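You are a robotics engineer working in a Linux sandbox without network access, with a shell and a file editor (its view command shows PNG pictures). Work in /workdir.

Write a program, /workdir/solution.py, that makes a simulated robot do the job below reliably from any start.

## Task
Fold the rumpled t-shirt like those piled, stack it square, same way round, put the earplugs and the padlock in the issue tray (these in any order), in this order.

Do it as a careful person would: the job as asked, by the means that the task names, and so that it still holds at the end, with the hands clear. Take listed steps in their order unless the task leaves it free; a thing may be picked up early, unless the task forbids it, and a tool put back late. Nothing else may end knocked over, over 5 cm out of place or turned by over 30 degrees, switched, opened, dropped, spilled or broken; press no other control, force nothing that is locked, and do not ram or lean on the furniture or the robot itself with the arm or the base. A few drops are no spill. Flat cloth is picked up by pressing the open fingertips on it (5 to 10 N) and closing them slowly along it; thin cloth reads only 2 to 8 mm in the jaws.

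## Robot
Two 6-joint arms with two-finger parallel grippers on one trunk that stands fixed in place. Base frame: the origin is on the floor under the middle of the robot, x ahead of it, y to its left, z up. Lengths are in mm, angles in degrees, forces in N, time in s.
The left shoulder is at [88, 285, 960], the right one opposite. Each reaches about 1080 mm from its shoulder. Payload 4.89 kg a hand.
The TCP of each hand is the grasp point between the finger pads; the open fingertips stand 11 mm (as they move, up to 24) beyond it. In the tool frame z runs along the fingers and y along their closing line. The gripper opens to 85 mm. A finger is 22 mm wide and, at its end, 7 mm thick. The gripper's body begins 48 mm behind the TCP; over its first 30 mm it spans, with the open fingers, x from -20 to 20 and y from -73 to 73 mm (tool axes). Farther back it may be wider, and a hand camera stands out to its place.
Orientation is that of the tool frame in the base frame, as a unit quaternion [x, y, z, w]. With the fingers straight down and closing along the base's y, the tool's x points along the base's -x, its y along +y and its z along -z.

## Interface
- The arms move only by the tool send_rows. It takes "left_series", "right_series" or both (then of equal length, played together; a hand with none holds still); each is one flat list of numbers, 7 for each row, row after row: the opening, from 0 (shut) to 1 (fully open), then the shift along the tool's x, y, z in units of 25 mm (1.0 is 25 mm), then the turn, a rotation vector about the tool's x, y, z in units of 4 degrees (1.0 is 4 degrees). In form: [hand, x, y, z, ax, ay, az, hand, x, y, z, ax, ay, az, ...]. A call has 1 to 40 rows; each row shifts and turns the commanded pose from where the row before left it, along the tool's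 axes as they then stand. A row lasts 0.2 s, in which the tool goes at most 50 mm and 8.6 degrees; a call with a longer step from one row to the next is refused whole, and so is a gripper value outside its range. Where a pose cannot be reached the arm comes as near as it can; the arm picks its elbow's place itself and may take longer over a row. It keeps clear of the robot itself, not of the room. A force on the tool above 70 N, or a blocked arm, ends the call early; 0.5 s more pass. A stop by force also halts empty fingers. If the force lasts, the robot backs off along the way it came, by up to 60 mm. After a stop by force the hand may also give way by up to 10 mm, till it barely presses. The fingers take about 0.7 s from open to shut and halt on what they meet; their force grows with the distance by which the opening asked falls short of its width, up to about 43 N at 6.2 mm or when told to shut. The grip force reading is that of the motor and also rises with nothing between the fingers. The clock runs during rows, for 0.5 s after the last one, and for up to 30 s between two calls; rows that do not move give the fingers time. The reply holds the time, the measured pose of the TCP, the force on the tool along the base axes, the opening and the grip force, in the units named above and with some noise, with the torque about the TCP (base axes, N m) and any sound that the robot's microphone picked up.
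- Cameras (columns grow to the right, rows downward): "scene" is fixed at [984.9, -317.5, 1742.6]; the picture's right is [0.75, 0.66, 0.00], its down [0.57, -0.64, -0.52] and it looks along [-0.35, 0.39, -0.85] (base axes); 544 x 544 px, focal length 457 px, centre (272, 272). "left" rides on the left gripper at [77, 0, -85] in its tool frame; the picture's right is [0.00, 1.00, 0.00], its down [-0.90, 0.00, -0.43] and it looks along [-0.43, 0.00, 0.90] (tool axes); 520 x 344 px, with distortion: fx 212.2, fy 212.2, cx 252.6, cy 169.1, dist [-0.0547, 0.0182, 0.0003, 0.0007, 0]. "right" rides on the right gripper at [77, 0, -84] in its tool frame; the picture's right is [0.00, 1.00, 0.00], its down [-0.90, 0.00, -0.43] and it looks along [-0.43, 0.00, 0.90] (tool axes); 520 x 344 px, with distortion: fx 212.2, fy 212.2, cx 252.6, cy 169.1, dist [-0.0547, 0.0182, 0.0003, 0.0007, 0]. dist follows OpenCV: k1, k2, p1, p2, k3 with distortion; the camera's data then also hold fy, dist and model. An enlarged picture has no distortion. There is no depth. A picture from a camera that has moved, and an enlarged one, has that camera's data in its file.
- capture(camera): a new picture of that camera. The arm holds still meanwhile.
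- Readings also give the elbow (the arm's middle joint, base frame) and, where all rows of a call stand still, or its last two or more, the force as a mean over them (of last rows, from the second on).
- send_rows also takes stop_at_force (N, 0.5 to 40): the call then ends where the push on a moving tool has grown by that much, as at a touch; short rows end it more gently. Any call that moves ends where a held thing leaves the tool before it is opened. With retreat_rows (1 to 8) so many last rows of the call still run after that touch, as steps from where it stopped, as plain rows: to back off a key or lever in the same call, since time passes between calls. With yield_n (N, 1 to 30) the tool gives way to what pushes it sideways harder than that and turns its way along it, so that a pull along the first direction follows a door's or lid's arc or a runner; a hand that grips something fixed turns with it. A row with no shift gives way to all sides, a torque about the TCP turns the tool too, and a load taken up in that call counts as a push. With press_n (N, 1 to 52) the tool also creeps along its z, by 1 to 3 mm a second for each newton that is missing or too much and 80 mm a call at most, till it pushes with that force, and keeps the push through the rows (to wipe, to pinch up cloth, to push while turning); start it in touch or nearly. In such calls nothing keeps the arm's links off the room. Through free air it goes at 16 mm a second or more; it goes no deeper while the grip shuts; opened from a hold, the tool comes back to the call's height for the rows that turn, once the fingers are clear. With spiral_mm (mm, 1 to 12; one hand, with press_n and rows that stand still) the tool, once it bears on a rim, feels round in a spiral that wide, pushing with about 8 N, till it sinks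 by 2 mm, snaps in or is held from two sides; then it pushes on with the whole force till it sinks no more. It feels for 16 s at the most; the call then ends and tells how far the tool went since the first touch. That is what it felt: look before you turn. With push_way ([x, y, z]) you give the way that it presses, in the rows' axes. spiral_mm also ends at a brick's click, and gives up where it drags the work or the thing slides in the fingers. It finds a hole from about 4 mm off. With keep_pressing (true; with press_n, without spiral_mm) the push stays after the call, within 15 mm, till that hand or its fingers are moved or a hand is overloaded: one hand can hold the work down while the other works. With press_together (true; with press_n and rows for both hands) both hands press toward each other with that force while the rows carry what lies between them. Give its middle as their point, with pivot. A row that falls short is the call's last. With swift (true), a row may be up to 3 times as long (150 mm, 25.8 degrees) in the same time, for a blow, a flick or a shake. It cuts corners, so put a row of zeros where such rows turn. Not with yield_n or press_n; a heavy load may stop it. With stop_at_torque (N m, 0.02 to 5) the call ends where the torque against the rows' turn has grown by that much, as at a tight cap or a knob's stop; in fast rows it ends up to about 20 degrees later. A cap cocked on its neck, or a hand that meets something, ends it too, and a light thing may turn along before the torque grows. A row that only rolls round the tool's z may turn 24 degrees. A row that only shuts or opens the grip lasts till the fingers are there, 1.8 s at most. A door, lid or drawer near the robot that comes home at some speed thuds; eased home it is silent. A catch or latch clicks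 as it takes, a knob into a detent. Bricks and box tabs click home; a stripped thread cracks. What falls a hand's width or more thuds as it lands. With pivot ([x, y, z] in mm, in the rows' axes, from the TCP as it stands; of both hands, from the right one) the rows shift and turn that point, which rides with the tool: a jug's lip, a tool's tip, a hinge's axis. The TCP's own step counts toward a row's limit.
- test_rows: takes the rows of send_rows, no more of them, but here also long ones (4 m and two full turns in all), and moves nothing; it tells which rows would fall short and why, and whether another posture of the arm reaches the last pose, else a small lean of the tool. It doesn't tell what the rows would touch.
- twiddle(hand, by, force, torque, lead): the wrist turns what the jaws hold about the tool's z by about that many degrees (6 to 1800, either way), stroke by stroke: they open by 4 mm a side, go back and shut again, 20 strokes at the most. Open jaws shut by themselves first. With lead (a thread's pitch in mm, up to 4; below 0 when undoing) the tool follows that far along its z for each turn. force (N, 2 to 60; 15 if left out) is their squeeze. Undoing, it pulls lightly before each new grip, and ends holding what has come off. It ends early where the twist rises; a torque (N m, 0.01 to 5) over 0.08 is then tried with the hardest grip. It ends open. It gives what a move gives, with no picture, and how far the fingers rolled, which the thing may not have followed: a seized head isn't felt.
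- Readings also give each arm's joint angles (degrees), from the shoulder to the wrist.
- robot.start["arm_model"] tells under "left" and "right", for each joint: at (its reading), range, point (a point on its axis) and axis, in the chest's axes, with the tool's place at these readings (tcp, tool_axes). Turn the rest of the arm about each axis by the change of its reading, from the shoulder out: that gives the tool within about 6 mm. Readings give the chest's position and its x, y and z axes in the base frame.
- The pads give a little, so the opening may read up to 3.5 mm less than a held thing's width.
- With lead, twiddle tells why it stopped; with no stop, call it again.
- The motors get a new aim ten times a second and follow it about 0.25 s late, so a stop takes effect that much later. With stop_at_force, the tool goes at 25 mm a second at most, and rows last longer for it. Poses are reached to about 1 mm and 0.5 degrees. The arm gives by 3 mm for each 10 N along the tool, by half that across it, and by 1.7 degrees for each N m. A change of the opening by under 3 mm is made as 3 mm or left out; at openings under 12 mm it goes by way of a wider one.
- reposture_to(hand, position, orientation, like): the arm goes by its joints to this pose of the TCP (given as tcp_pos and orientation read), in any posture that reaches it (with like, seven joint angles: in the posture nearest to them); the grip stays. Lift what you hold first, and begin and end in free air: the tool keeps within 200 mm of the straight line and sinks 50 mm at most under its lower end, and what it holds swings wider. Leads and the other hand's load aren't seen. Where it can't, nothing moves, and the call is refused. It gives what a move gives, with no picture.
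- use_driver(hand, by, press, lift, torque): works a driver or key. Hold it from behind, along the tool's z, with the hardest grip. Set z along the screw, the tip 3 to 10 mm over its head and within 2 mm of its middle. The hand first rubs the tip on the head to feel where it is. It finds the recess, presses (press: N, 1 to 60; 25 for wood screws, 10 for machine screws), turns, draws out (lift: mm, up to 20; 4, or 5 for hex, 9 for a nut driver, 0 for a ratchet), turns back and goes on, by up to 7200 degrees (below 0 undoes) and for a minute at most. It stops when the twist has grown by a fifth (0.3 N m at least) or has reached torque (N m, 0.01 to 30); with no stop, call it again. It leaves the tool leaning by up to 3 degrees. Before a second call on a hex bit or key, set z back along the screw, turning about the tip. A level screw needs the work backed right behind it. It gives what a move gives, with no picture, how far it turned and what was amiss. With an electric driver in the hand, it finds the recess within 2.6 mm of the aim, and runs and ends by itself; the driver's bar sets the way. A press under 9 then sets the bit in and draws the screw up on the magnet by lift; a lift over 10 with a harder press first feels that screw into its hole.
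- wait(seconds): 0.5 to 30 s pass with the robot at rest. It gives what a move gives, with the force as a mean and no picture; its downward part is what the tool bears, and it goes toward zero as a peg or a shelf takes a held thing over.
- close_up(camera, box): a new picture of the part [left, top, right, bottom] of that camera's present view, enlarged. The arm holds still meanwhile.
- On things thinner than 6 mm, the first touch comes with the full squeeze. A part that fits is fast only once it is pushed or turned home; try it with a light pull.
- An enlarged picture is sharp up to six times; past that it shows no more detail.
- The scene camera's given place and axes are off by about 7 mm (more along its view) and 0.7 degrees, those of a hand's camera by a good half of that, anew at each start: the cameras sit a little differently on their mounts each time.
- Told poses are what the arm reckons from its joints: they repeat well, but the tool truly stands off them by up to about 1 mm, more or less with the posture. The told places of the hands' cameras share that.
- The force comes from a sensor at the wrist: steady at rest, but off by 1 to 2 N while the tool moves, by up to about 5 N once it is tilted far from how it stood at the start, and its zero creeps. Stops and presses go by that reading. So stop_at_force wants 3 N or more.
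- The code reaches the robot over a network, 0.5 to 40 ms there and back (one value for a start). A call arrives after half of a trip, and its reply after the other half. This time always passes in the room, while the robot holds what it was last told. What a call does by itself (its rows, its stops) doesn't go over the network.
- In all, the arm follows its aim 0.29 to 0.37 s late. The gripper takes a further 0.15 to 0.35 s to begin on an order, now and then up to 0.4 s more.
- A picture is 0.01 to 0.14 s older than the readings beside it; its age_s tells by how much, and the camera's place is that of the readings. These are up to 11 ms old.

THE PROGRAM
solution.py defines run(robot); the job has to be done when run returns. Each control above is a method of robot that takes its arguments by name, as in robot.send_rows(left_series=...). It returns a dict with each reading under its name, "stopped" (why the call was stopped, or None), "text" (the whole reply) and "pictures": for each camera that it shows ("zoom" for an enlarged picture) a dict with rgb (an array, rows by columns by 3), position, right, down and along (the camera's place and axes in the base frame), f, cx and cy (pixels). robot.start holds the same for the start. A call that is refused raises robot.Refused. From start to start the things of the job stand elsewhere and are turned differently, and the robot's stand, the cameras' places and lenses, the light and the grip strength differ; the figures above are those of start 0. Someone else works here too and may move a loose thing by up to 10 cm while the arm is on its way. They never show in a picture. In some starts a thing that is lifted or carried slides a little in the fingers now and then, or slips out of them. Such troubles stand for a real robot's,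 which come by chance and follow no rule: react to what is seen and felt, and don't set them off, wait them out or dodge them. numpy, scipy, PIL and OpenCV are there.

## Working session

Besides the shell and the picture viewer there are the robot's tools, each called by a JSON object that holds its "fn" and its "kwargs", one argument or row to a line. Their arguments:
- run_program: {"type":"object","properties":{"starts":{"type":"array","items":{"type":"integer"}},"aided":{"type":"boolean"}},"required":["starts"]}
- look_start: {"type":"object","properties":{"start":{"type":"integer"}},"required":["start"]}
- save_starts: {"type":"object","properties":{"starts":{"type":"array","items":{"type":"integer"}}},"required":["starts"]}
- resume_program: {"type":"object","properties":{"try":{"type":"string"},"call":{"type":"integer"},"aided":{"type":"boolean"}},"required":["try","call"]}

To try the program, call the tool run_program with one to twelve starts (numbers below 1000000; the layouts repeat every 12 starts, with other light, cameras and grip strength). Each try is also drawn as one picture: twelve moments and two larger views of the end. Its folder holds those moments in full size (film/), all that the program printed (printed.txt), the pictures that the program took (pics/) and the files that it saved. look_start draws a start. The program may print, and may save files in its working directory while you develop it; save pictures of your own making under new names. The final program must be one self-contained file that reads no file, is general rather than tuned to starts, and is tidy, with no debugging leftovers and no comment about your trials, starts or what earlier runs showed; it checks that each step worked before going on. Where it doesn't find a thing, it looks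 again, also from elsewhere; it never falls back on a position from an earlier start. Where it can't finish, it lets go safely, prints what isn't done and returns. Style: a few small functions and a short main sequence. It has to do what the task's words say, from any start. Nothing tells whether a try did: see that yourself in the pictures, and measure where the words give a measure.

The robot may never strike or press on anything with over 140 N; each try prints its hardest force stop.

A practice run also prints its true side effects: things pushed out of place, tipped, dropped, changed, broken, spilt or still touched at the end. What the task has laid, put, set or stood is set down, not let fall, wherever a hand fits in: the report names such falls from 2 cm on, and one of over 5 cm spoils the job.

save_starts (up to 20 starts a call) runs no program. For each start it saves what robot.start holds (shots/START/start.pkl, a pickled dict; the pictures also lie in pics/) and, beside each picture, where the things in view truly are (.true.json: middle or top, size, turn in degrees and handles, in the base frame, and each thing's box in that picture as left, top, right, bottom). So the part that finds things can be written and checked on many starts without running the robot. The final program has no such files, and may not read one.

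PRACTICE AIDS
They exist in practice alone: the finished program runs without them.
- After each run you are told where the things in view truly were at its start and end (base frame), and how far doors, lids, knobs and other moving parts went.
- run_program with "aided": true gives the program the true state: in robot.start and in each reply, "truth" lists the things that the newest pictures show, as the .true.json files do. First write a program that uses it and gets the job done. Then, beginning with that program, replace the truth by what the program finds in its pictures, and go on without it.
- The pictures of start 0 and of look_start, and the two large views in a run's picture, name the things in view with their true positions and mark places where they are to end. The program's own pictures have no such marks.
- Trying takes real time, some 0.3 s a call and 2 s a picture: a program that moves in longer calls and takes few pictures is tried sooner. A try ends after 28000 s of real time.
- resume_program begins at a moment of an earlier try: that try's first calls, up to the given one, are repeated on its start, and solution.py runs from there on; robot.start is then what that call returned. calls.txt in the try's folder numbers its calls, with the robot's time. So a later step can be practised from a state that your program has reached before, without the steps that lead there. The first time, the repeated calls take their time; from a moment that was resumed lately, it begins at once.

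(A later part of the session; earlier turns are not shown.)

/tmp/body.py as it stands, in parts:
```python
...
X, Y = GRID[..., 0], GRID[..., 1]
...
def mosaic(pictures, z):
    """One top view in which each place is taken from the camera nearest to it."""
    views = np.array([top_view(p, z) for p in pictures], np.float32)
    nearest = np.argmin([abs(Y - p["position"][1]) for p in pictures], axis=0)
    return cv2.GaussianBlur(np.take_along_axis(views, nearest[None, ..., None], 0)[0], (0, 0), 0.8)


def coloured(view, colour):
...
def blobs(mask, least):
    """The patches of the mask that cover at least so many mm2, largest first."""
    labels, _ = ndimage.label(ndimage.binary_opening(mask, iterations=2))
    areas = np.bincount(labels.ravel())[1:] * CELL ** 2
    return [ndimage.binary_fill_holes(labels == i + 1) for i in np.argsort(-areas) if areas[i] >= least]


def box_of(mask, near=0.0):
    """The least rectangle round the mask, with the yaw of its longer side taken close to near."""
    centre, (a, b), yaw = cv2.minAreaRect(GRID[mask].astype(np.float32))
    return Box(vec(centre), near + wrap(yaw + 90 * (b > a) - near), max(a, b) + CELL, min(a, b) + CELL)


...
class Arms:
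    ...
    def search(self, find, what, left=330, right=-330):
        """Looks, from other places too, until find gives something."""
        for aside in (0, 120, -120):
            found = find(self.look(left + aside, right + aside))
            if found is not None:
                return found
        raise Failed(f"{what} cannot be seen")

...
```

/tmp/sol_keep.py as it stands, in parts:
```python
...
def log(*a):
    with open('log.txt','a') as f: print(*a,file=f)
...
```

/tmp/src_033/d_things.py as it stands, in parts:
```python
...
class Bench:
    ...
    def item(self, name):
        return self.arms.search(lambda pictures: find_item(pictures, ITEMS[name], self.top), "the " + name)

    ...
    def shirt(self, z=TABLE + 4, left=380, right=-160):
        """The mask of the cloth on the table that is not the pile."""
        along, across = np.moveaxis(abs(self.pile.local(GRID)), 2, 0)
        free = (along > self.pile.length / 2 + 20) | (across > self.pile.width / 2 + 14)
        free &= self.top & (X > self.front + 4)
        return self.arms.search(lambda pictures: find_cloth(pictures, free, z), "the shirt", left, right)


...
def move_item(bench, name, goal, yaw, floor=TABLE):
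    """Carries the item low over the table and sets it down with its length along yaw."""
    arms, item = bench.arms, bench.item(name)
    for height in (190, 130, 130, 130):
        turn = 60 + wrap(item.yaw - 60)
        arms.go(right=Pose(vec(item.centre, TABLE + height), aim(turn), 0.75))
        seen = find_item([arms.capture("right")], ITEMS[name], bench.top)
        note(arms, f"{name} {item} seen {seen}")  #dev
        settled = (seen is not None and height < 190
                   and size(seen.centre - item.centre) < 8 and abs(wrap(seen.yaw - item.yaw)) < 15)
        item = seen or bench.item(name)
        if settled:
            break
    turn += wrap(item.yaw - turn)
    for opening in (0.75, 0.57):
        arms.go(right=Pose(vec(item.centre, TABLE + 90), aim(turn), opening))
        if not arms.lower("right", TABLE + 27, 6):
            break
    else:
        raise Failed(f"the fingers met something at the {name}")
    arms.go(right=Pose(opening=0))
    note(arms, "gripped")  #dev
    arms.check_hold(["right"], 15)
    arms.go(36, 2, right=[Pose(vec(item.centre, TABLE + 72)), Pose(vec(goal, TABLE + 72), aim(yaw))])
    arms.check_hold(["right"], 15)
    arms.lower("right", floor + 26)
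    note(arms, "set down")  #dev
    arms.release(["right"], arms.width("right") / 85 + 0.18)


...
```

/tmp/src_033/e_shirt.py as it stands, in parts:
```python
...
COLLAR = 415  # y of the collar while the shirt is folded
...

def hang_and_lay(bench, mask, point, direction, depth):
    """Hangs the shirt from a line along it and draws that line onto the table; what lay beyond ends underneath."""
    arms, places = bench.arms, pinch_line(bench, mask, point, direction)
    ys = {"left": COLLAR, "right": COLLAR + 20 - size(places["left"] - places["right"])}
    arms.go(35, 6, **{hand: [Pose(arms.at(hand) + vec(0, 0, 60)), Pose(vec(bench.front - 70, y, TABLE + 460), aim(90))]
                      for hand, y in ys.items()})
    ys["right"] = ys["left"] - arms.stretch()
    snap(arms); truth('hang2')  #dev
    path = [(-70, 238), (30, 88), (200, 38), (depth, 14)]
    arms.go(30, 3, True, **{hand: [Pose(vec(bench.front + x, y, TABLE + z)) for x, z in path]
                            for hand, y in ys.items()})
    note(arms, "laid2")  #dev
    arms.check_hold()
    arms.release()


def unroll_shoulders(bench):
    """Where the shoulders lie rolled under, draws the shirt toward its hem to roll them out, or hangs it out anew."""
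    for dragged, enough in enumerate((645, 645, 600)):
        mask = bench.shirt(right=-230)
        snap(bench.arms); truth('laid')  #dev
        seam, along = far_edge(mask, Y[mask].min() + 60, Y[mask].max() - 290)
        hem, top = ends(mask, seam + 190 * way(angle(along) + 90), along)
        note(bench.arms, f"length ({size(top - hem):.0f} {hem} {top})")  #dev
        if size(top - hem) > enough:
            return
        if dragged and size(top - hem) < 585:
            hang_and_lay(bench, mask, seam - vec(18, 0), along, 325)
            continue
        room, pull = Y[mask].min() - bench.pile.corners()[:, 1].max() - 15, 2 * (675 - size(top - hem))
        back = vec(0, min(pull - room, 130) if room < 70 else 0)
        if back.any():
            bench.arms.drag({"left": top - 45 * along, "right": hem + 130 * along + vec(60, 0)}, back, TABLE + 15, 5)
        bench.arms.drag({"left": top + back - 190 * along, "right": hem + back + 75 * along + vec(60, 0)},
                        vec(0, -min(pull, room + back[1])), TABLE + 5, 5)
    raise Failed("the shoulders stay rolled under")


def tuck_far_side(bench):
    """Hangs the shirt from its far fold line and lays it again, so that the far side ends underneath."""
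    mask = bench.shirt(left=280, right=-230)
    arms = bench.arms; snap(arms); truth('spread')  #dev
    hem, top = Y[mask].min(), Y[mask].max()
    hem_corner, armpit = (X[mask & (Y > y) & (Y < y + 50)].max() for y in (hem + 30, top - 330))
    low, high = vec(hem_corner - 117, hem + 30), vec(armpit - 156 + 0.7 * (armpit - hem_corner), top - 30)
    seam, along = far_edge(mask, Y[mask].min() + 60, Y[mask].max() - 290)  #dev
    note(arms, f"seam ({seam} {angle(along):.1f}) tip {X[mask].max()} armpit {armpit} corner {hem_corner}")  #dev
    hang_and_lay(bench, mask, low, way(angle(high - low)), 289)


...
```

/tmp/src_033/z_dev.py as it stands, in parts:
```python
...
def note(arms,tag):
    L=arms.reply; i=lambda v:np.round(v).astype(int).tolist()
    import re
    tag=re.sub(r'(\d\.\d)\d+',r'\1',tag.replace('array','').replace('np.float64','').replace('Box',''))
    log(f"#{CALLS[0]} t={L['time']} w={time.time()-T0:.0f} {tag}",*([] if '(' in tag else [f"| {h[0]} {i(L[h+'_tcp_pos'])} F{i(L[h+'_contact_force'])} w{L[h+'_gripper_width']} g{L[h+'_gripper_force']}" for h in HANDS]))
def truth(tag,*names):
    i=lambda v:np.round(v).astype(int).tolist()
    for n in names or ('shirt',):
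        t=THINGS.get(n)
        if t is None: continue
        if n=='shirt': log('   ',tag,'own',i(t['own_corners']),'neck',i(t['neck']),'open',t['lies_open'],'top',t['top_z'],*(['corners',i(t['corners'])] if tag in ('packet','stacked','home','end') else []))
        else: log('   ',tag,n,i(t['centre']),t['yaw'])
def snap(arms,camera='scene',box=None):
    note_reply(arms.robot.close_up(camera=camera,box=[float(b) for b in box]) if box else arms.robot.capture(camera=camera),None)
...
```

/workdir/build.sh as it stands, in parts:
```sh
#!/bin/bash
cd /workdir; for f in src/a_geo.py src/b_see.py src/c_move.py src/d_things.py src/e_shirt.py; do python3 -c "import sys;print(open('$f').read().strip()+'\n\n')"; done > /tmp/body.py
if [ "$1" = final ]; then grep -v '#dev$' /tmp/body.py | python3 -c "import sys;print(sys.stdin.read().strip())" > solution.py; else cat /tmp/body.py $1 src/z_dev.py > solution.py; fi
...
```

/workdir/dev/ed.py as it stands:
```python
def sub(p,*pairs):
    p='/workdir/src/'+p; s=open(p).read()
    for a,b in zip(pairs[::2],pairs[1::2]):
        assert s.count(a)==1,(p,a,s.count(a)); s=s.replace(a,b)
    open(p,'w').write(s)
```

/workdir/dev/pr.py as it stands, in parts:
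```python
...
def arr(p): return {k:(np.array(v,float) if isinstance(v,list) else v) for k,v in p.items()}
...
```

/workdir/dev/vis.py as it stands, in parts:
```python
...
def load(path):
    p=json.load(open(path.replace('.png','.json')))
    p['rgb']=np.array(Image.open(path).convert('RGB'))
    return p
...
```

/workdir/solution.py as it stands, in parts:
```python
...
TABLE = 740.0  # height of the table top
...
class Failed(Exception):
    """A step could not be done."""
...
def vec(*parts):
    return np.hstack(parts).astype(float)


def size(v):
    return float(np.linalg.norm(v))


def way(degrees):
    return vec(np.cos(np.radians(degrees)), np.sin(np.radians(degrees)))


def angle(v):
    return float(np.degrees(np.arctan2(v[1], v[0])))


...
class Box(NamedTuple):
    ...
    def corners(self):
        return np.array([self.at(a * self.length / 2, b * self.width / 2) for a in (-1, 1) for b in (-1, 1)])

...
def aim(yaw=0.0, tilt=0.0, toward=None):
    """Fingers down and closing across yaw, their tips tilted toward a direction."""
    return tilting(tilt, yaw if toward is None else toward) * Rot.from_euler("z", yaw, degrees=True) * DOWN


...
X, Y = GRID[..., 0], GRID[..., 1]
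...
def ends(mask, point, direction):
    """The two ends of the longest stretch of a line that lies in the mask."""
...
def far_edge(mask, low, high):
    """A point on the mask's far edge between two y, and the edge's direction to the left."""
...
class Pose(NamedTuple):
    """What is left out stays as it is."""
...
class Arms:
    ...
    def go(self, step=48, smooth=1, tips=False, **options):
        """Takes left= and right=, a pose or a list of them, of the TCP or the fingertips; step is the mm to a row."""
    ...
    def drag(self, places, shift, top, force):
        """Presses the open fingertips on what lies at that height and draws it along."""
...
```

```bash
cd /workdir && python3 - <<'E'
import sys; sys.path.insert(0,'dev')
from ed import sub
sub('d_things.py',
'''    """Carries the item low over the table and sets it down with its length along yaw."""''',
'''    """Carries the item low along the table's front edge, past the pile, and sets it down with its length along yaw."""''',
'''    arms.go(36, 2, right=[Pose(vec(item.centre, TABLE + 72)), Pose(vec(goal, TABLE + 72), aim(yaw))])
''','''    lane = bench.front + 40
    route = [(item.centre, turn), ((lane, item.centre[1]), turn), ((lane, goal[1]), yaw), (goal, yaw)]
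    arms.go(36, 2, right=[Pose(vec(place, TABLE + 72), aim(facing)) for place, facing in route])
''')
s=open('src/e_shirt.py').read()
a=s.index('def unroll_shoulders'); b=s.index('def tuck_far_side')
s=s[:a]+'''def draw_toward_hem(bench, mask, hem, top):
    """Drags the shirt so that what lies rolled under at its top rolls out; first makes room where the pile is near."""
    along = way(angle(top - hem))
    room, pull = Y[mask].min() - bench.pile.corners()[:, 1].max() - 15, 2 * (675 - size(top - hem))
    back = vec(0, min(pull - room, 130) if room < 70 else 0)
    if back.any():
        bench.arms.drag({"left": top - 45 * along, "right": hem + 130 * along + vec(60, 0)}, back, TABLE + 15, 5)
    bench.arms.drag({"left": top + back - 190 * along, "right": hem + back + 75 * along + vec(60, 0)},
                    vec(0, -min(pull, room + back[1])), TABLE + 5, 5)


def unroll_shoulders(bench):
    """While the shoulders lie rolled under, drags the shirt and hangs it out anew by turns."""
    for attempt, enough in enumerate((645, 645, 645, 630, 600)):
        enough += 100 * (attempt == 1)  #dev
        mask = bench.shirt(right=-230)
        snap(bench.arms); truth('laid')  #dev
        seam, along = far_edge(mask, Y[mask].min() + 60, Y[mask].max() - 290)
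        hem, top = ends(mask, seam + 190 * way(angle(along) + 90), along)
        note(bench.arms, f"length ({size(top - hem):.0f} {hem} {top})")  #dev
        if size(top - hem) > enough:
            return
        if attempt % 2:
            hang_and_lay(bench, mask, seam - vec(18, 0), along, 325, COLLAR - 60)
        else:
            draw_toward_hem(bench, mask, hem, top)
    raise Failed("the shoulders stay rolled under")


'''+s[b:]
open('src/e_shirt.py','w').write(s)
sub('e_shirt.py','def hang_and_lay(bench, mask, point, direction, depth):','def hang_and_lay(bench, mask, point, direction, depth, left=COLLAR):',
'ys = {"left": COLLAR, "right": COLLAR + 20 - size(','ys = {"left": left, "right": left + 20 - size(')
E
./build.sh && python3 /tmp/d.py 2>&1 | grep -i "error\|Traceback\|FAILED\|refus" | head; sed -n '/^def move_item/,/^def park_items/p' solution.py
```

```text
993 solution.py
clear_table -> Failed('the right hand holds nothing')
return_pile -> Failed('the pile does not go back to its place')
def move_item(bench, name, goal, yaw, floor=TABLE):
    """Carries the item low along the table's front edge, past the pile, and sets it down with its length along yaw."""
    arms, item = bench.arms, bench.item(name)
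    for height in (190, 130, 130, 130):
        turn = 60 + wrap(item.yaw - 60)
        arms.go(right=Pose(vec(item.centre, TABLE + height), aim(turn), 0.75))
        seen = find_item([arms.capture("right")], ITEMS[name], bench.top)
        note(arms, f"{name} {item} seen {seen}")  #dev
        settled = (seen is not None and height < 190
                   and size(seen.centre - item.centre) < 8 and abs(wrap(seen.yaw - item.yaw)) < 15)
        item = seen or bench.item(name)
        if settled:
            break
    turn += wrap(item.yaw - turn)
    for opening in (0.75, 0.57):
        arms.go(right=Pose(vec(item.centre, TABLE + 90), aim(turn), opening))
        if not arms.lower("right", TABLE + 27, 6):
            break
    else:
        raise Failed(f"the fingers met something at the {name}")
    arms.go(right=Pose(opening=0))
    note(arms, "gripped")  #dev
    arms.check_hold(["right"], 15)
    lane = bench.front + 40
    route = [(item.centre, turn), ((lane, item.centre[1]), turn), ((lane, goal[1]), yaw), (goal, yaw)]
    arms.go(36, 2, right=[Pose(vec(place, TABLE + 72), aim(facing)) for place, facing in route])
    arms.check_hold(["right"], 15)
    arms.lower("right", floor + 26)
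    note(arms, "set down")  #dev
    arms.release(["right"], arms.width("right") / 85 + 0.18)


def park_items(bench):
```

```bash
cd /workdir && cat > /tmp/lane.py <<'E'
exec(open('/workdir/dev/pr.py').read().split('rows=[]')[0])
F=[622,670,620,576,570,572,618,618,572,676,672,570]
for run in ('032','033'):
  out=[]
  for d in sorted(glob.glob(f'/workdir/runs/{run}_*')):
    n=int(d.split('start')[1]); R=[f for f in sorted(glob.glob(d+'/pics/*right.png'))]
    p=arr(load(R[-1])); m=S.blobs(S.coloured(S.mosaic([p],792),'orange'),60000)[0]; b=S.box_of(m)
    out.append((n%12,int(S.X[m].min()-F[n%12]),int(b.corners()[:,0].min()-F[n%12])))
  print(out)
E
python3 /tmp/lane.py
```

```text
[(0, 110, 98), (1, 108, 91), (2, 114, 107), (3, 152, 141), (4, 132, 111), (5, 90, 74), (6, 154, 145), (7, 108, 104), (8, 140, 126), (9, 98, 82), (10, 180, 142), (11, 138, 117)]
[(0, 110, 90), (1, 108, 92), (2, 114, 104), (3, 148, 141), (4, 116, 101), (5, 102, 92), (6, 146, 138), (7, 110, 95), (8, 120, 119), (9, 100, 81), (10, 192, 166), (11, 126, 105)]
```

```bash
cd /workdir && sed -i 's/lane = bench.front + 40/lane = bench.front + 46/' src/d_things.py && ./build.sh && rm -rf /tmp/src_034 && cp -r src /tmp/src_034
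```

```text
993 solution.py
```

{"fn": "run_program", "kwargs": {
  "starts": [168,169,170,171,172,173,174,175,176,177,178,179],
  "aided": true
}}

```text
start 168: the program ran to its end; ended at 566 s after 316 calls; force stops 0; side effects: none; picture: runs/034_start168/film.png
truly, at the start (base frame, mm): rumpled orange t-shirt middle [859.0, 139.0, 759.0], its own corners (two of the hem, then the upper outer ends) [[758.0, 264.0, 743.0], [861.0, 79.0, 755.0], [821.0, 199.0, 741.0], [827.0, 369.0, 741.0]], the middle of its top edge [894.0, 227.0, 742.0], 26% lying open; earplugs middle [666.0, -253.0, 751.0], turned -71.0 degrees; issue tray top [812.0, 546.0, 744.0], turned -70.0 degrees; padlock middle [685.0, -85.0, 750.0], turned 17.0 degrees; issue tray middle [812.0, 546.0, 757.0], turned -70.0 degrees
truly, at the end (base frame, mm): rumpled orange t-shirt middle [912.0, -353.0, 790.0], its own corners (two of the hem, then the upper outer ends) [[997.0, -273.0, 788.0], [1070.0, -369.0, 781.0], [977.0, -261.0, 791.0], [1008.0, -359.0, 791.0]], the middle of its top edge [1098.0, -368.0, 781.0], 29% lying open; earplugs middle [845.0, 569.0, 755.0], turned -70.0 degrees; issue tray top [811.0, 551.0, 744.0], turned -70.0 degrees; padlock middle [756.0, 556.0, 754.0], turned 19.0 degrees

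start 169: the program ran to its end; ended at 642 s after 362 calls; force stops 0; side effects: none; picture: runs/034_start169/film.png
truly, at the start (base frame, mm): rumpled orange t-shirt middle [867.0, 0.0, 759.0], its own corners (two of the hem, then the upper outer ends) [[783.0, 136.0, 743.0], [863.0, -60.0, 755.0], [837.0, 64.0, 741.0], [865.0, 232.0, 741.0]], the middle of its top edge [913.0, 83.0, 742.0], 25% lying open; earplugs middle [752.0, -313.0, 751.0], turned -88.0 degrees; issue tray top [941.0, 336.0, 744.0], turned -92.0 degrees; padlock middle [712.0, -486.0, 750.0], turned -170.0 degrees; folded orange t-shirt middle [944.0, -511.0, 769.0], turned -90.0 degrees; folded orange t-shirt middle [962.0, -520.0, 749.0], turned -93.0 degrees
truly, at the end (base frame, mm): rumpled orange t-shirt middle [952.0, -512.0, 790.0], its own corners (two of the hem, then the upper outer ends) [[1054.0, -448.0, 789.0], [1080.0, -524.0, 783.0], [1009.0, -415.0, 792.0], [1041.0, -543.0, 796.0]], the middle of its top edge [1145.0, -483.0, 781.0], 30% lying open; earplugs middle [988.0, 338.0, 755.0], turned -91.0 degrees; issue tray top [939.0, 335.0, 744.0], turned -91.0 degrees; padlock middle [895.0, 328.0, 754.0], turned 179.0 degrees
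Trying again: stopped in row 7 (right hand): the held thing left the tool; the commanded pose is now the measured one
Trying again: the fingers met something at the padlock

start 170: the program ran to its end; ended at 565 s after 321 calls; force stops 0; side effects: none; picture: runs/034_start170/film.png
truly, at the start (base frame, mm): rumpled orange t-shirt middle [821.0, 0.0, 759.0], its own corners (two of the hem, then the upper outer ends) [[756.0, 146.0, 743.0], [808.0, -59.0, 755.0], [800.0, 68.0, 741.0], [850.0, 230.0, 741.0]], the middle of its top edge [877.0, 75.0, 742.0], 26% lying open; earplugs middle [664.0, -359.0, 751.0], turned -95.0 degrees; issue tray top [810.0, 367.0, 744.0], turned -57.0 degrees; padlock middle [679.0, -541.0, 750.0], turned -178.0 degrees; folded orange t-shirt middle [931.0, -486.0, 769.0], turned -98.0 degrees; folded orange t-shirt middle [946.0, -497.0, 749.0], turned -101.0 degrees
truly, at the end (base frame, mm): rumpled orange t-shirt middle [913.0, -488.0, 789.0], its own corners (two of the hem, then the upper outer ends) [[1032.0, -458.0, 789.0], [1027.0, -524.0, 786.0], [1003.0, -417.0, 790.0], [981.0, -544.0, 794.0]], the middle of its top edge [1102.0, -510.0, 781.0], 29% lying open; earplugs middle [845.0, 396.0, 755.0], turned -57.0 degrees; issue tray top [809.0, 367.0, 744.0], turned -56.0 degrees; padlock middle [777.0, 333.0, 754.0], turned -147.0 degrees

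start 171: the program ran to its end; ended at 565 s after 316 calls; force stops 0; side effects: none; picture: runs/034_start171/film.png
truly, at the start (base frame, mm): rumpled orange t-shirt middle [771.0, 103.0, 759.0], its own corners (two of the hem, then the upper outer ends) [[691.0, 241.0, 743.0], [764.0, 43.0, 755.0], [743.0, 168.0, 741.0], [776.0, 335.0, 741.0]], the middle of its top edge [819.0, 184.0, 742.0], 26% lying open; earplugs middle [630.0, -181.0, 751.0], turned -77.0 degrees; issue tray top [852.0, 445.0, 744.0], turned -107.0 degrees; padlock middle [636.0, -393.0, 750.0], turned -179.0 degrees; folded orange t-shirt middle [925.0, -392.0, 769.0], turned -86.0 degrees; folded orange t-shirt middle [941.0, -395.0, 749.0], turned -89.0 degrees; issue tray middle [852.0, 445.0, 757.0], turned -107.0 degrees
truly, at the end (base frame, mm): rumpled orange t-shirt middle [902.0, -398.0, 790.0], its own corners (two of the hem, then the upper outer ends) [[1014.0, -315.0, 788.0], [1028.0, -408.0, 786.0], [971.0, -307.0, 792.0], [961.0, -439.0, 792.0]], the middle of its top edge [1092.0, -405.0, 781.0], 30% lying open; earplugs middle [908.0, 435.0, 755.0], turned -107.0 degrees; issue tray top [856.0, 447.0, 744.0], turned -106.0 degrees; padlock middle [815.0, 448.0, 754.0], turned 164.0 degrees

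start 172: the program ran to its end; ended at 556 s after 320 calls; force stops 0; side effects: none; picture: runs/034_start172/film.png
truly, at the start (base frame, mm): rumpled orange t-shirt middle [777.0, -17.0, 759.0], its own corners (two of the hem, then the upper outer ends) [[667.0, 100.0, 743.0], [784.0, -77.0, 755.0], [735.0, 40.0, 741.0], [729.0, 210.0, 741.0]], the middle of its top edge [805.0, 73.0, 742.0], 26% lying open; earplugs middle [643.0, -306.0, 751.0], turned -99.0 degrees; issue tray top [751.0, 359.0, 744.0], turned -60.0 degrees; padlock middle [640.0, -533.0, 750.0], turned -169.0 degrees; folded orange t-shirt middle [897.0, -508.0, 769.0], turned -79.0 degrees; issue tray middle [751.0, 359.0, 757.0], turned -60.0 degrees; folded orange t-shirt middle [913.0, -506.0, 749.0], turned -81.0 degrees
truly, at the end (base frame, mm): rumpled orange t-shirt middle [875.0, -516.0, 789.0], its own corners (two of the hem, then the upper outer ends) [[962.0, -442.0, 787.0], [1001.0, -508.0, 784.0], [919.0, -401.0, 789.0], [960.0, -509.0, 789.0]], the middle of its top edge [1072.0, -492.0, 781.0], 30% lying open; earplugs middle [789.0, 387.0, 755.0], turned -61.0 degrees; issue tray top [750.0, 361.0, 744.0], turned -60.0 degrees; padlock middle [715.0, 328.0, 754.0], turned -151.0 degrees

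start 173: the program ran to its end; ended at 583 s after 322 calls; force stops 0; side effects: none; picture: runs/034_start173/film.png
truly, at the start (base frame, mm): rumpled orange t-shirt middle [726.0, 194.0, 759.0], its own corners (two of the hem, then the upper outer ends) [[620.0, 313.0, 743.0], [732.0, 133.0, 755.0], [686.0, 252.0, 741.0], [685.0, 422.0, 741.0]], the middle of its top edge [757.0, 283.0, 742.0], 26% lying open; earplugs middle [621.0, -187.0, 751.0], turned -90.0 degrees; issue tray top [769.0, 557.0, 744.0], turned -72.0 degrees; padlock middle [619.0, -295.0, 750.0], turned -178.0 degrees; folded orange t-shirt middle [860.0, -294.0, 769.0], turned -92.0 degrees; folded orange t-shirt middle [877.0, -305.0, 749.0], turned -95.0 degrees
truly, at the end (base frame, mm): rumpled orange t-shirt middle [838.0, -286.0, 790.0], its own corners (two of the hem, then the upper outer ends) [[947.0, -242.0, 787.0], [972.0, -321.0, 785.0], [900.0, -189.0, 789.0], [939.0, -313.0, 789.0]], the middle of its top edge [1024.0, -350.0, 781.0], 29% lying open; earplugs middle [811.0, 564.0, 755.0], turned -72.0 degrees; issue tray top [766.0, 556.0, 744.0], turned -72.0 degrees; padlock middle [730.0, 522.0, 754.0], turned -162.0 degrees

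start 174: the program ran to its end; ended at 593 s after 325 calls; force stops 0; side effects: none; picture: runs/034_start174/film.png
truly, at the start (base frame, mm): rumpled orange t-shirt middle [846.0, 115.0, 759.0], its own corners (two of the hem, then the upper outer ends) [[754.0, 246.0, 743.0], [844.0, 54.0, 755.0], [812.0, 177.0, 741.0], [830.0, 346.0, 741.0]], the middle of its top edge [886.0, 200.0, 742.0], 26% lying open; earplugs middle [697.0, -318.0, 751.0], turned -79.0 degrees; issue tray top [881.0, 445.0, 744.0], turned -83.0 degrees; padlock middle [707.0, -433.0, 750.0], turned 176.0 degrees; folded orange t-shirt middle [975.0, -398.0, 769.0], turned -94.0 degrees; issue tray middle [881.0, 445.0, 757.0], turned -83.0 degrees; folded orange t-shirt middle [991.0, -412.0, 749.0], turned -97.0 degrees
truly, at the end (base frame, mm): rumpled orange t-shirt middle [967.0, -396.0, 791.0], its own corners (two of the hem, then the upper outer ends) [[1096.0, -304.0, 788.0], [1113.0, -434.0, 783.0], [1037.0, -299.0, 789.0], [1019.0, -429.0, 793.0]], the middle of its top edge [1154.0, -395.0, 781.0], 28% lying open; earplugs middle [927.0, 458.0, 755.0], turned -86.0 degrees; issue tray top [880.0, 444.0, 744.0], turned -86.0 degrees; padlock middle [842.0, 428.0, 754.0], turned -177.0 degrees

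start 175: the program ran to its end; ended at 603 s after 337 calls; force stops 0; side effects: none; picture: runs/034_start175/film.png
truly, at the start (base frame, mm): rumpled orange t-shirt middle [792.0, 136.0, 759.0], its own corners (two of the hem, then the upper outer ends) [[678.0, 249.0, 743.0], [802.0, 76.0, 755.0], [748.0, 191.0, 741.0], [736.0, 361.0, 741.0]], the middle of its top edge [817.0, 227.0, 742.0], 25% lying open; earplugs middle [675.0, -257.0, 751.0], turned 127.0 degrees; issue tray top [770.0, 555.0, 744.0], turned -90.0 degrees; padlock middle [686.0, -355.0, 750.0], turned -174.0 degrees; issue tray middle [770.0, 555.0, 757.0], turned -90.0 degrees; folded orange t-shirt middle [922.0, -350.0, 769.0], turned -87.0 degrees; folded orange t-shirt middle [939.0, -354.0, 749.0], turned -89.0 degrees
truly, at the end (base frame, mm): rumpled orange t-shirt middle [906.0, -350.0, 790.0], its own corners (two of the hem, then the upper outer ends) [[1005.0, -285.0, 788.0], [1033.0, -356.0, 785.0], [960.0, -244.0, 794.0], [1006.0, -350.0, 790.0]], the middle of its top edge [1097.0, -376.0, 781.0], 29% lying open; earplugs middle [813.0, 552.0, 755.0], turned 90.0 degrees; issue tray top [771.0, 552.0, 744.0], turned -90.0 degrees; padlock middle [726.0, 535.0, 754.0], turned -180.0 degrees

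start 176: the program ran to its end; ended at 568 s after 323 calls; force stops 0; side effects: none; picture: runs/034_start176/film.png
truly, at the start (base frame, mm): rumpled orange t-shirt middle [728.0, 80.0, 759.0], its own corners (two of the hem, then the upper outer ends) [[628.0, 205.0, 743.0], [730.0, 20.0, 755.0], [690.0, 140.0, 741.0], [698.0, 311.0, 741.0]], the middle of its top edge [763.0, 168.0, 742.0], 25% lying open; earplugs middle [663.0, -265.0, 751.0], turned -82.0 degrees; issue tray top [820.0, 431.0, 744.0], turned -93.0 degrees; padlock middle [632.0, -387.0, 750.0], turned -178.0 degrees; folded orange t-shirt middle [897.0, -380.0, 769.0], turned -91.0 degrees; folded orange t-shirt middle [914.0, -390.0, 749.0], turned -94.0 degrees
truly, at the end (base frame, mm): rumpled orange t-shirt middle [882.0, -382.0, 790.0], its own corners (two of the hem, then the upper outer ends) [[972.0, -333.0, 799.0], [1010.0, -418.0, 785.0], [943.0, -292.0, 795.0], [979.0, -397.0, 789.0]], the middle of its top edge [1067.0, -404.0, 781.0], 30% lying open; earplugs middle [859.0, 439.0, 755.0], turned -92.0 degrees; issue tray top [818.0, 433.0, 744.0], turned -93.0 degrees; padlock middle [770.0, 426.0, 754.0], turned 177.0 degrees

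start 177: the program ran to its end; ended at 597 s after 334 calls; force stops 0; side effects: none; picture: runs/034_start177/film.png
truly, at the start (base frame, mm): rumpled orange t-shirt middle [886.0, 98.0, 759.0], its own corners (two of the hem, then the upper outer ends) [[816.0, 242.0, 743.0], [876.0, 39.0, 755.0], [863.0, 165.0, 741.0], [908.0, 330.0, 741.0]], the middle of its top edge [940.0, 176.0, 742.0], 25% lying open; earplugs middle [723.0, -282.0, 751.0], turned -74.0 degrees; issue tray top [895.0, 442.0, 744.0], turned -113.0 degrees; padlock middle [725.0, -446.0, 750.0], turned -173.0 degrees
truly, at the end (base frame, mm): rumpled orange t-shirt middle [960.0, -384.0, 790.0], its own corners (two of the hem, then the upper outer ends) [[1058.0, -294.0, 791.0], [1072.0, -364.0, 785.0], [1019.0, -278.0, 796.0], [1040.0, -416.0, 792.0]], the middle of its top edge [1160.0, -360.0, 781.0], 29% lying open; earplugs middle [942.0, 420.0, 755.0], turned -113.0 degrees; issue tray top [896.0, 442.0, 744.0], turned -113.0 degrees; padlock middle [851.0, 443.0, 754.0], turned 157.0 degrees

start 178: the program ran to its end; ended at 554 s after 328 calls; force stops 0; side effects: none; picture: runs/034_start178/film.png
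truly, at the start (base frame, mm): rumpled orange t-shirt middle [855.0, 205.0, 759.0], its own corners (two of the hem, then the upper outer ends) [[749.0, 325.0, 743.0], [860.0, 144.0, 755.0], [815.0, 263.0, 741.0], [814.0, 433.0, 741.0]], the middle of its top edge [887.0, 294.0, 742.0], 26% lying open; earplugs middle [745.0, -109.0, 751.0], turned -113.0 degrees; issue tray top [832.0, 600.0, 744.0], turned -64.0 degrees; padlock middle [762.0, -294.0, 750.0], turned 169.0 degrees
truly, at the end (base frame, mm): rumpled orange t-shirt middle [1049.0, -275.0, 790.0], its own corners (two of the hem, then the upper outer ends) [[1157.0, -209.0, 792.0], [1184.0, -285.0, 785.0], [1106.0, -182.0, 790.0], [1128.0, -298.0, 791.0]], the middle of its top edge [1233.0, -251.0, 781.0], 29% lying open; earplugs middle [863.0, 628.0, 755.0], turned -65.0 degrees; issue tray top [832.0, 603.0, 744.0], turned -64.0 degrees; padlock middle [794.0, 574.0, 754.0], turned -155.0 degrees
Trying again: the right hand holds nothing

start 179: the program ran to its end; ended at 596 s after 339 calls; force stops 0; side effects: none; picture: runs/034_start179/film.png
truly, at the start (base frame, mm): rumpled orange t-shirt middle [774.0, -9.0, 759.0], its own corners (two of the hem, then the upper outer ends) [[655.0, 98.0, 743.0], [787.0, -68.0, 755.0], [727.0, 44.0, 741.0], [706.0, 213.0, 741.0]], the middle of its top edge [795.0, 84.0, 742.0], 26% lying open; earplugs middle [649.0, -249.0, 751.0], turned 115.0 degrees; issue tray top [721.0, 385.0, 744.0], turned -57.0 degrees; padlock middle [628.0, -511.0, 750.0], turned 164.0 degrees; folded orange t-shirt middle [916.0, -507.0, 769.0], turned -77.0 degrees; issue tray middle [721.0, 385.0, 757.0], turned -57.0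 degrees; folded orange t-shirt middle [932.0, -506.0, 749.0], turned -79.0 degrees
truly, at the end (base frame, mm): rumpled orange t-shirt middle [898.0, -512.0, 789.0], its own corners (two of the hem, then the upper outer ends) [[985.0, -436.0, 788.0], [1028.0, -506.0, 784.0], [934.0, -401.0, 793.0], [992.0, -512.0, 792.0]], the middle of its top edge [1092.0, -473.0, 780.0], 30% lying open; earplugs middle [764.0, 405.0, 755.0], turned 123.0 degrees; issue tray top [720.0, 380.0, 744.0], turned -57.0 degrees; padlock middle [700.0, 340.0, 754.0], turned -147.0 degrees
```

```bash
cd /workdir; cat > dev/sum.py <<'E'
import glob,re,sys,numpy as np
nums=lambda t:[float(v) for v in re.findall(r'-?\d+\.?\d*',t)]
for run in sys.argv[1:]:
  for d in sorted(glob.glob(f'runs/{run}_*'),key=lambda p:int(re.findall(r'\d+',p)[-1])):
    L=open(d+'/log.txt').read().split('\n')
    lens=[int(re.search(r'length \((\d+)',l)[1]) for l in L if ' length (' in l]
    g=lambda k:next((nums(l.split(k,1)[1]) for l in L if k in l),None)
    S=g('packet own'); H=g('home own'); E=g('end own'); out=''
    i=next((i for i,l in enumerate(L) if ' seam (' in l),None); f=g('far fold (')
    if i and f:
        seam=nums(L[i].split('seam')[1]); line=nums(L[i+1].split('line')[1]); n0=g('spread own')[12]; n1=np.array(g('fold1 own')[12:14])
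        out+=f" armpit-neck {seam[-2]-n0:.0f} arm-corner {seam[-2]-seam[-1]:3.0f} pinch-neck {line[0]-n0:3.0f} fold-neck {(np.array(f[:2])-n1)@[np.sin(np.radians(f[2])),-np.cos(np.radians(f[2]))]:.0f}"
    if S and len(S)>27:
        c=np.array(S[17:29]).reshape(4,3)[:,:2]; neck=np.array(S[12:14]); top=c[np.argsort(-c[:,1])[:2]]
        out+=f' neck-mid {neck[0]-top[:,0].mean():4.0f}'
    if H and E and len(H)>27 and len(E)>27:
        out+=f' moved after home {np.abs(np.array(H[17:29])-np.array(E[17:29])).max():3.0f} top {H[16]:.0f}->{E[16]:.0f}'
    print(d[14:],int(d.split('start')[1])%12,lens,out,'pinches',sum(' shut |' in l for l in L),'fails',sum('FAILED' in l for l in L))
E
python3 dev/sum.py 034; python3 dev/st.py 034 spread 3 2.2 - 540,1140,-420,560; cp pics/t.png pics/u1.png; python3 dev/fin.py 034 home 4 - 1.2
```

```text
168 0 [553, 647, 671]  armpit-neck 254 arm-corner -12 pinch-neck  88 fold-neck 89 neck-mid   30 moved after home   0 top 818->818 pinches 7 fails 0
169 1 [565, 651, 682]  armpit-neck 261 arm-corner   6 pinch-neck 108 fold-neck 119 neck-mid    9 moved after home   0 top 814->814 pinches 10 fails 2
170 2 [541, 587, 669]  armpit-neck 262 arm-corner  -2 pinch-neck 104 fold-neck 126 neck-mid    6 moved after home   0 top 811->811 pinches 7 fails 0
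171 3 [573, 655, 663]  armpit-neck 258 arm-corner   4 pinch-neck 104 fold-neck 127 neck-mid    9 moved after home   0 top 816->816 pinches 7 fails 0
172 4 [553, 649, 669]  armpit-neck 259 arm-corner -10 pinch-neck  95 fold-neck 96 neck-mid   28 moved after home   0 top 816->816 pinches 7 fails 0
173 5 [535, 586, 665]  armpit-neck 260 arm-corner -22 pinch-neck  86 fold-neck 84 neck-mid   54 moved after home   0 top 819->819 pinches 8 fails 0
174 6 [565, 663, 655]  armpit-neck 246 arm-corner  26 pinch-neck 108 fold-neck 126 neck-mid   17 moved after home   0 top 818->818 pinches 9 fails 0
175 7 [555, 652, 661]  armpit-neck 243 arm-corner -18 pinch-neck  71 fold-neck 79 neck-mid   57 moved after home   0 top 817->817 pinches 11 fails 0
176 8 [546, 638, 670]  armpit-neck 260 arm-corner -20 pinch-neck  88 fold-neck 86 neck-mid   34 moved after home   0 top 815->815 pinches 9 fails 0
177 9 [559, 661, 669]  armpit-neck 253 arm-corner  18 pinch-neck 109 fold-neck 119 neck-mid   20 moved after home   0 top 813->813 pinches 10 fails 0
178 10 [569, 649, 663]  armpit-neck 265 arm-corner  -4 pinch-neck 105 fold-neck 121 neck-mid    6 moved after home   0 top 814->814 pinches 9 fails 1
179 11 [546, 655, 668]  armpit-neck 262 arm-corner -12 pinch-neck  96 fold-neck 103 neck-mid   25 moved after home   0 top 814->814 pinches 7 fails 0
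168 top 818.0 open 0.29 neck [167.  46.] corners [[148, -131], [-158, -145], [-166, 133], [151, 155]] hem [[84, -65], [139, 42]] low slab [16. -9.] -3.0
169 top 814.0 open 0.3 neck [171.  -3.] corners [[132, -151], [-173, -136], [-174, 139], [162, 128]] hem [[86, -52], [100, 27]] low slab [16. -5.] -6.0
170 top 811.0 open 0.29 neck [169.  14.] corners [[-174, -136], [-183, 132], [157, 148], [161, -129]] hem [[96, -34], [95, 32]] low slab [19.  1.] -2.0
171 top 816.0 open 0.3 neck [164.  29.] corners [[150, -113], [-180, -128], [-184, 136], [155, 150]] hem [[94, -67], [100, 27]] low slab [17. -6.] -2.0
172 top 816.0 open 0.3 neck [166.  28.] corners [[132, -140], [-187, -138], [-188, 139], [170, 140]] hem [[73, -49], [94, 25]] low slab [14.  1.] -3.0
173 top 819.0 open 0.29 neck [176.  48.] corners [[-171, -134], [-171, 130], [166, 142], [151, -145]] hem [[91, -55], [122, 23]] low slab [16.  6.] -2.0
174 top 818.0 open 0.28 neck [168.   7.] corners [[127, -141], [-173, -120], [-164, 125], [156, 126]] hem [[116, -88], [124, 43]] low slab [ 13. -16.] 1.0
175 top 817.0 open 0.29 neck [170.  51.] corners [[145, -142], [-147, -143], [-172, 125], [165, 148]] hem [[91, -52], [109, 22]] low slab [ 17. -14.] -2.0
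176 top 815.0 open 0.3 neck [162.  21.] corners [[128, -161], [-182, -128], [-175, 134], [158, 137]] hem [[68, -52], [104, 34]] low slab [  4. -15.] 4.0
177 top 813.0 open 0.29 neck [180.  16.] corners [[148, -134], [-174, -136], [-178, 132], [165, 126]] hem [[94, -70], [93, 1]] low slab [ 5. -8.] 3.0
178 top 814.0 open 0.29 neck [169.  -8.] corners [[146, -140], [-179, -129], [-173, 137], [167, 124]] hem [[99, -59], [117, 19]] low slab [5. 1.] -6.0
179 top 814.0 open 0.3 neck [187.  10.] corners [[155, -154], [-165, -129], [-163, 136], [192, 121]] hem [[95, -55], [117, 24]] low slab [17. -0.] -3.0
```

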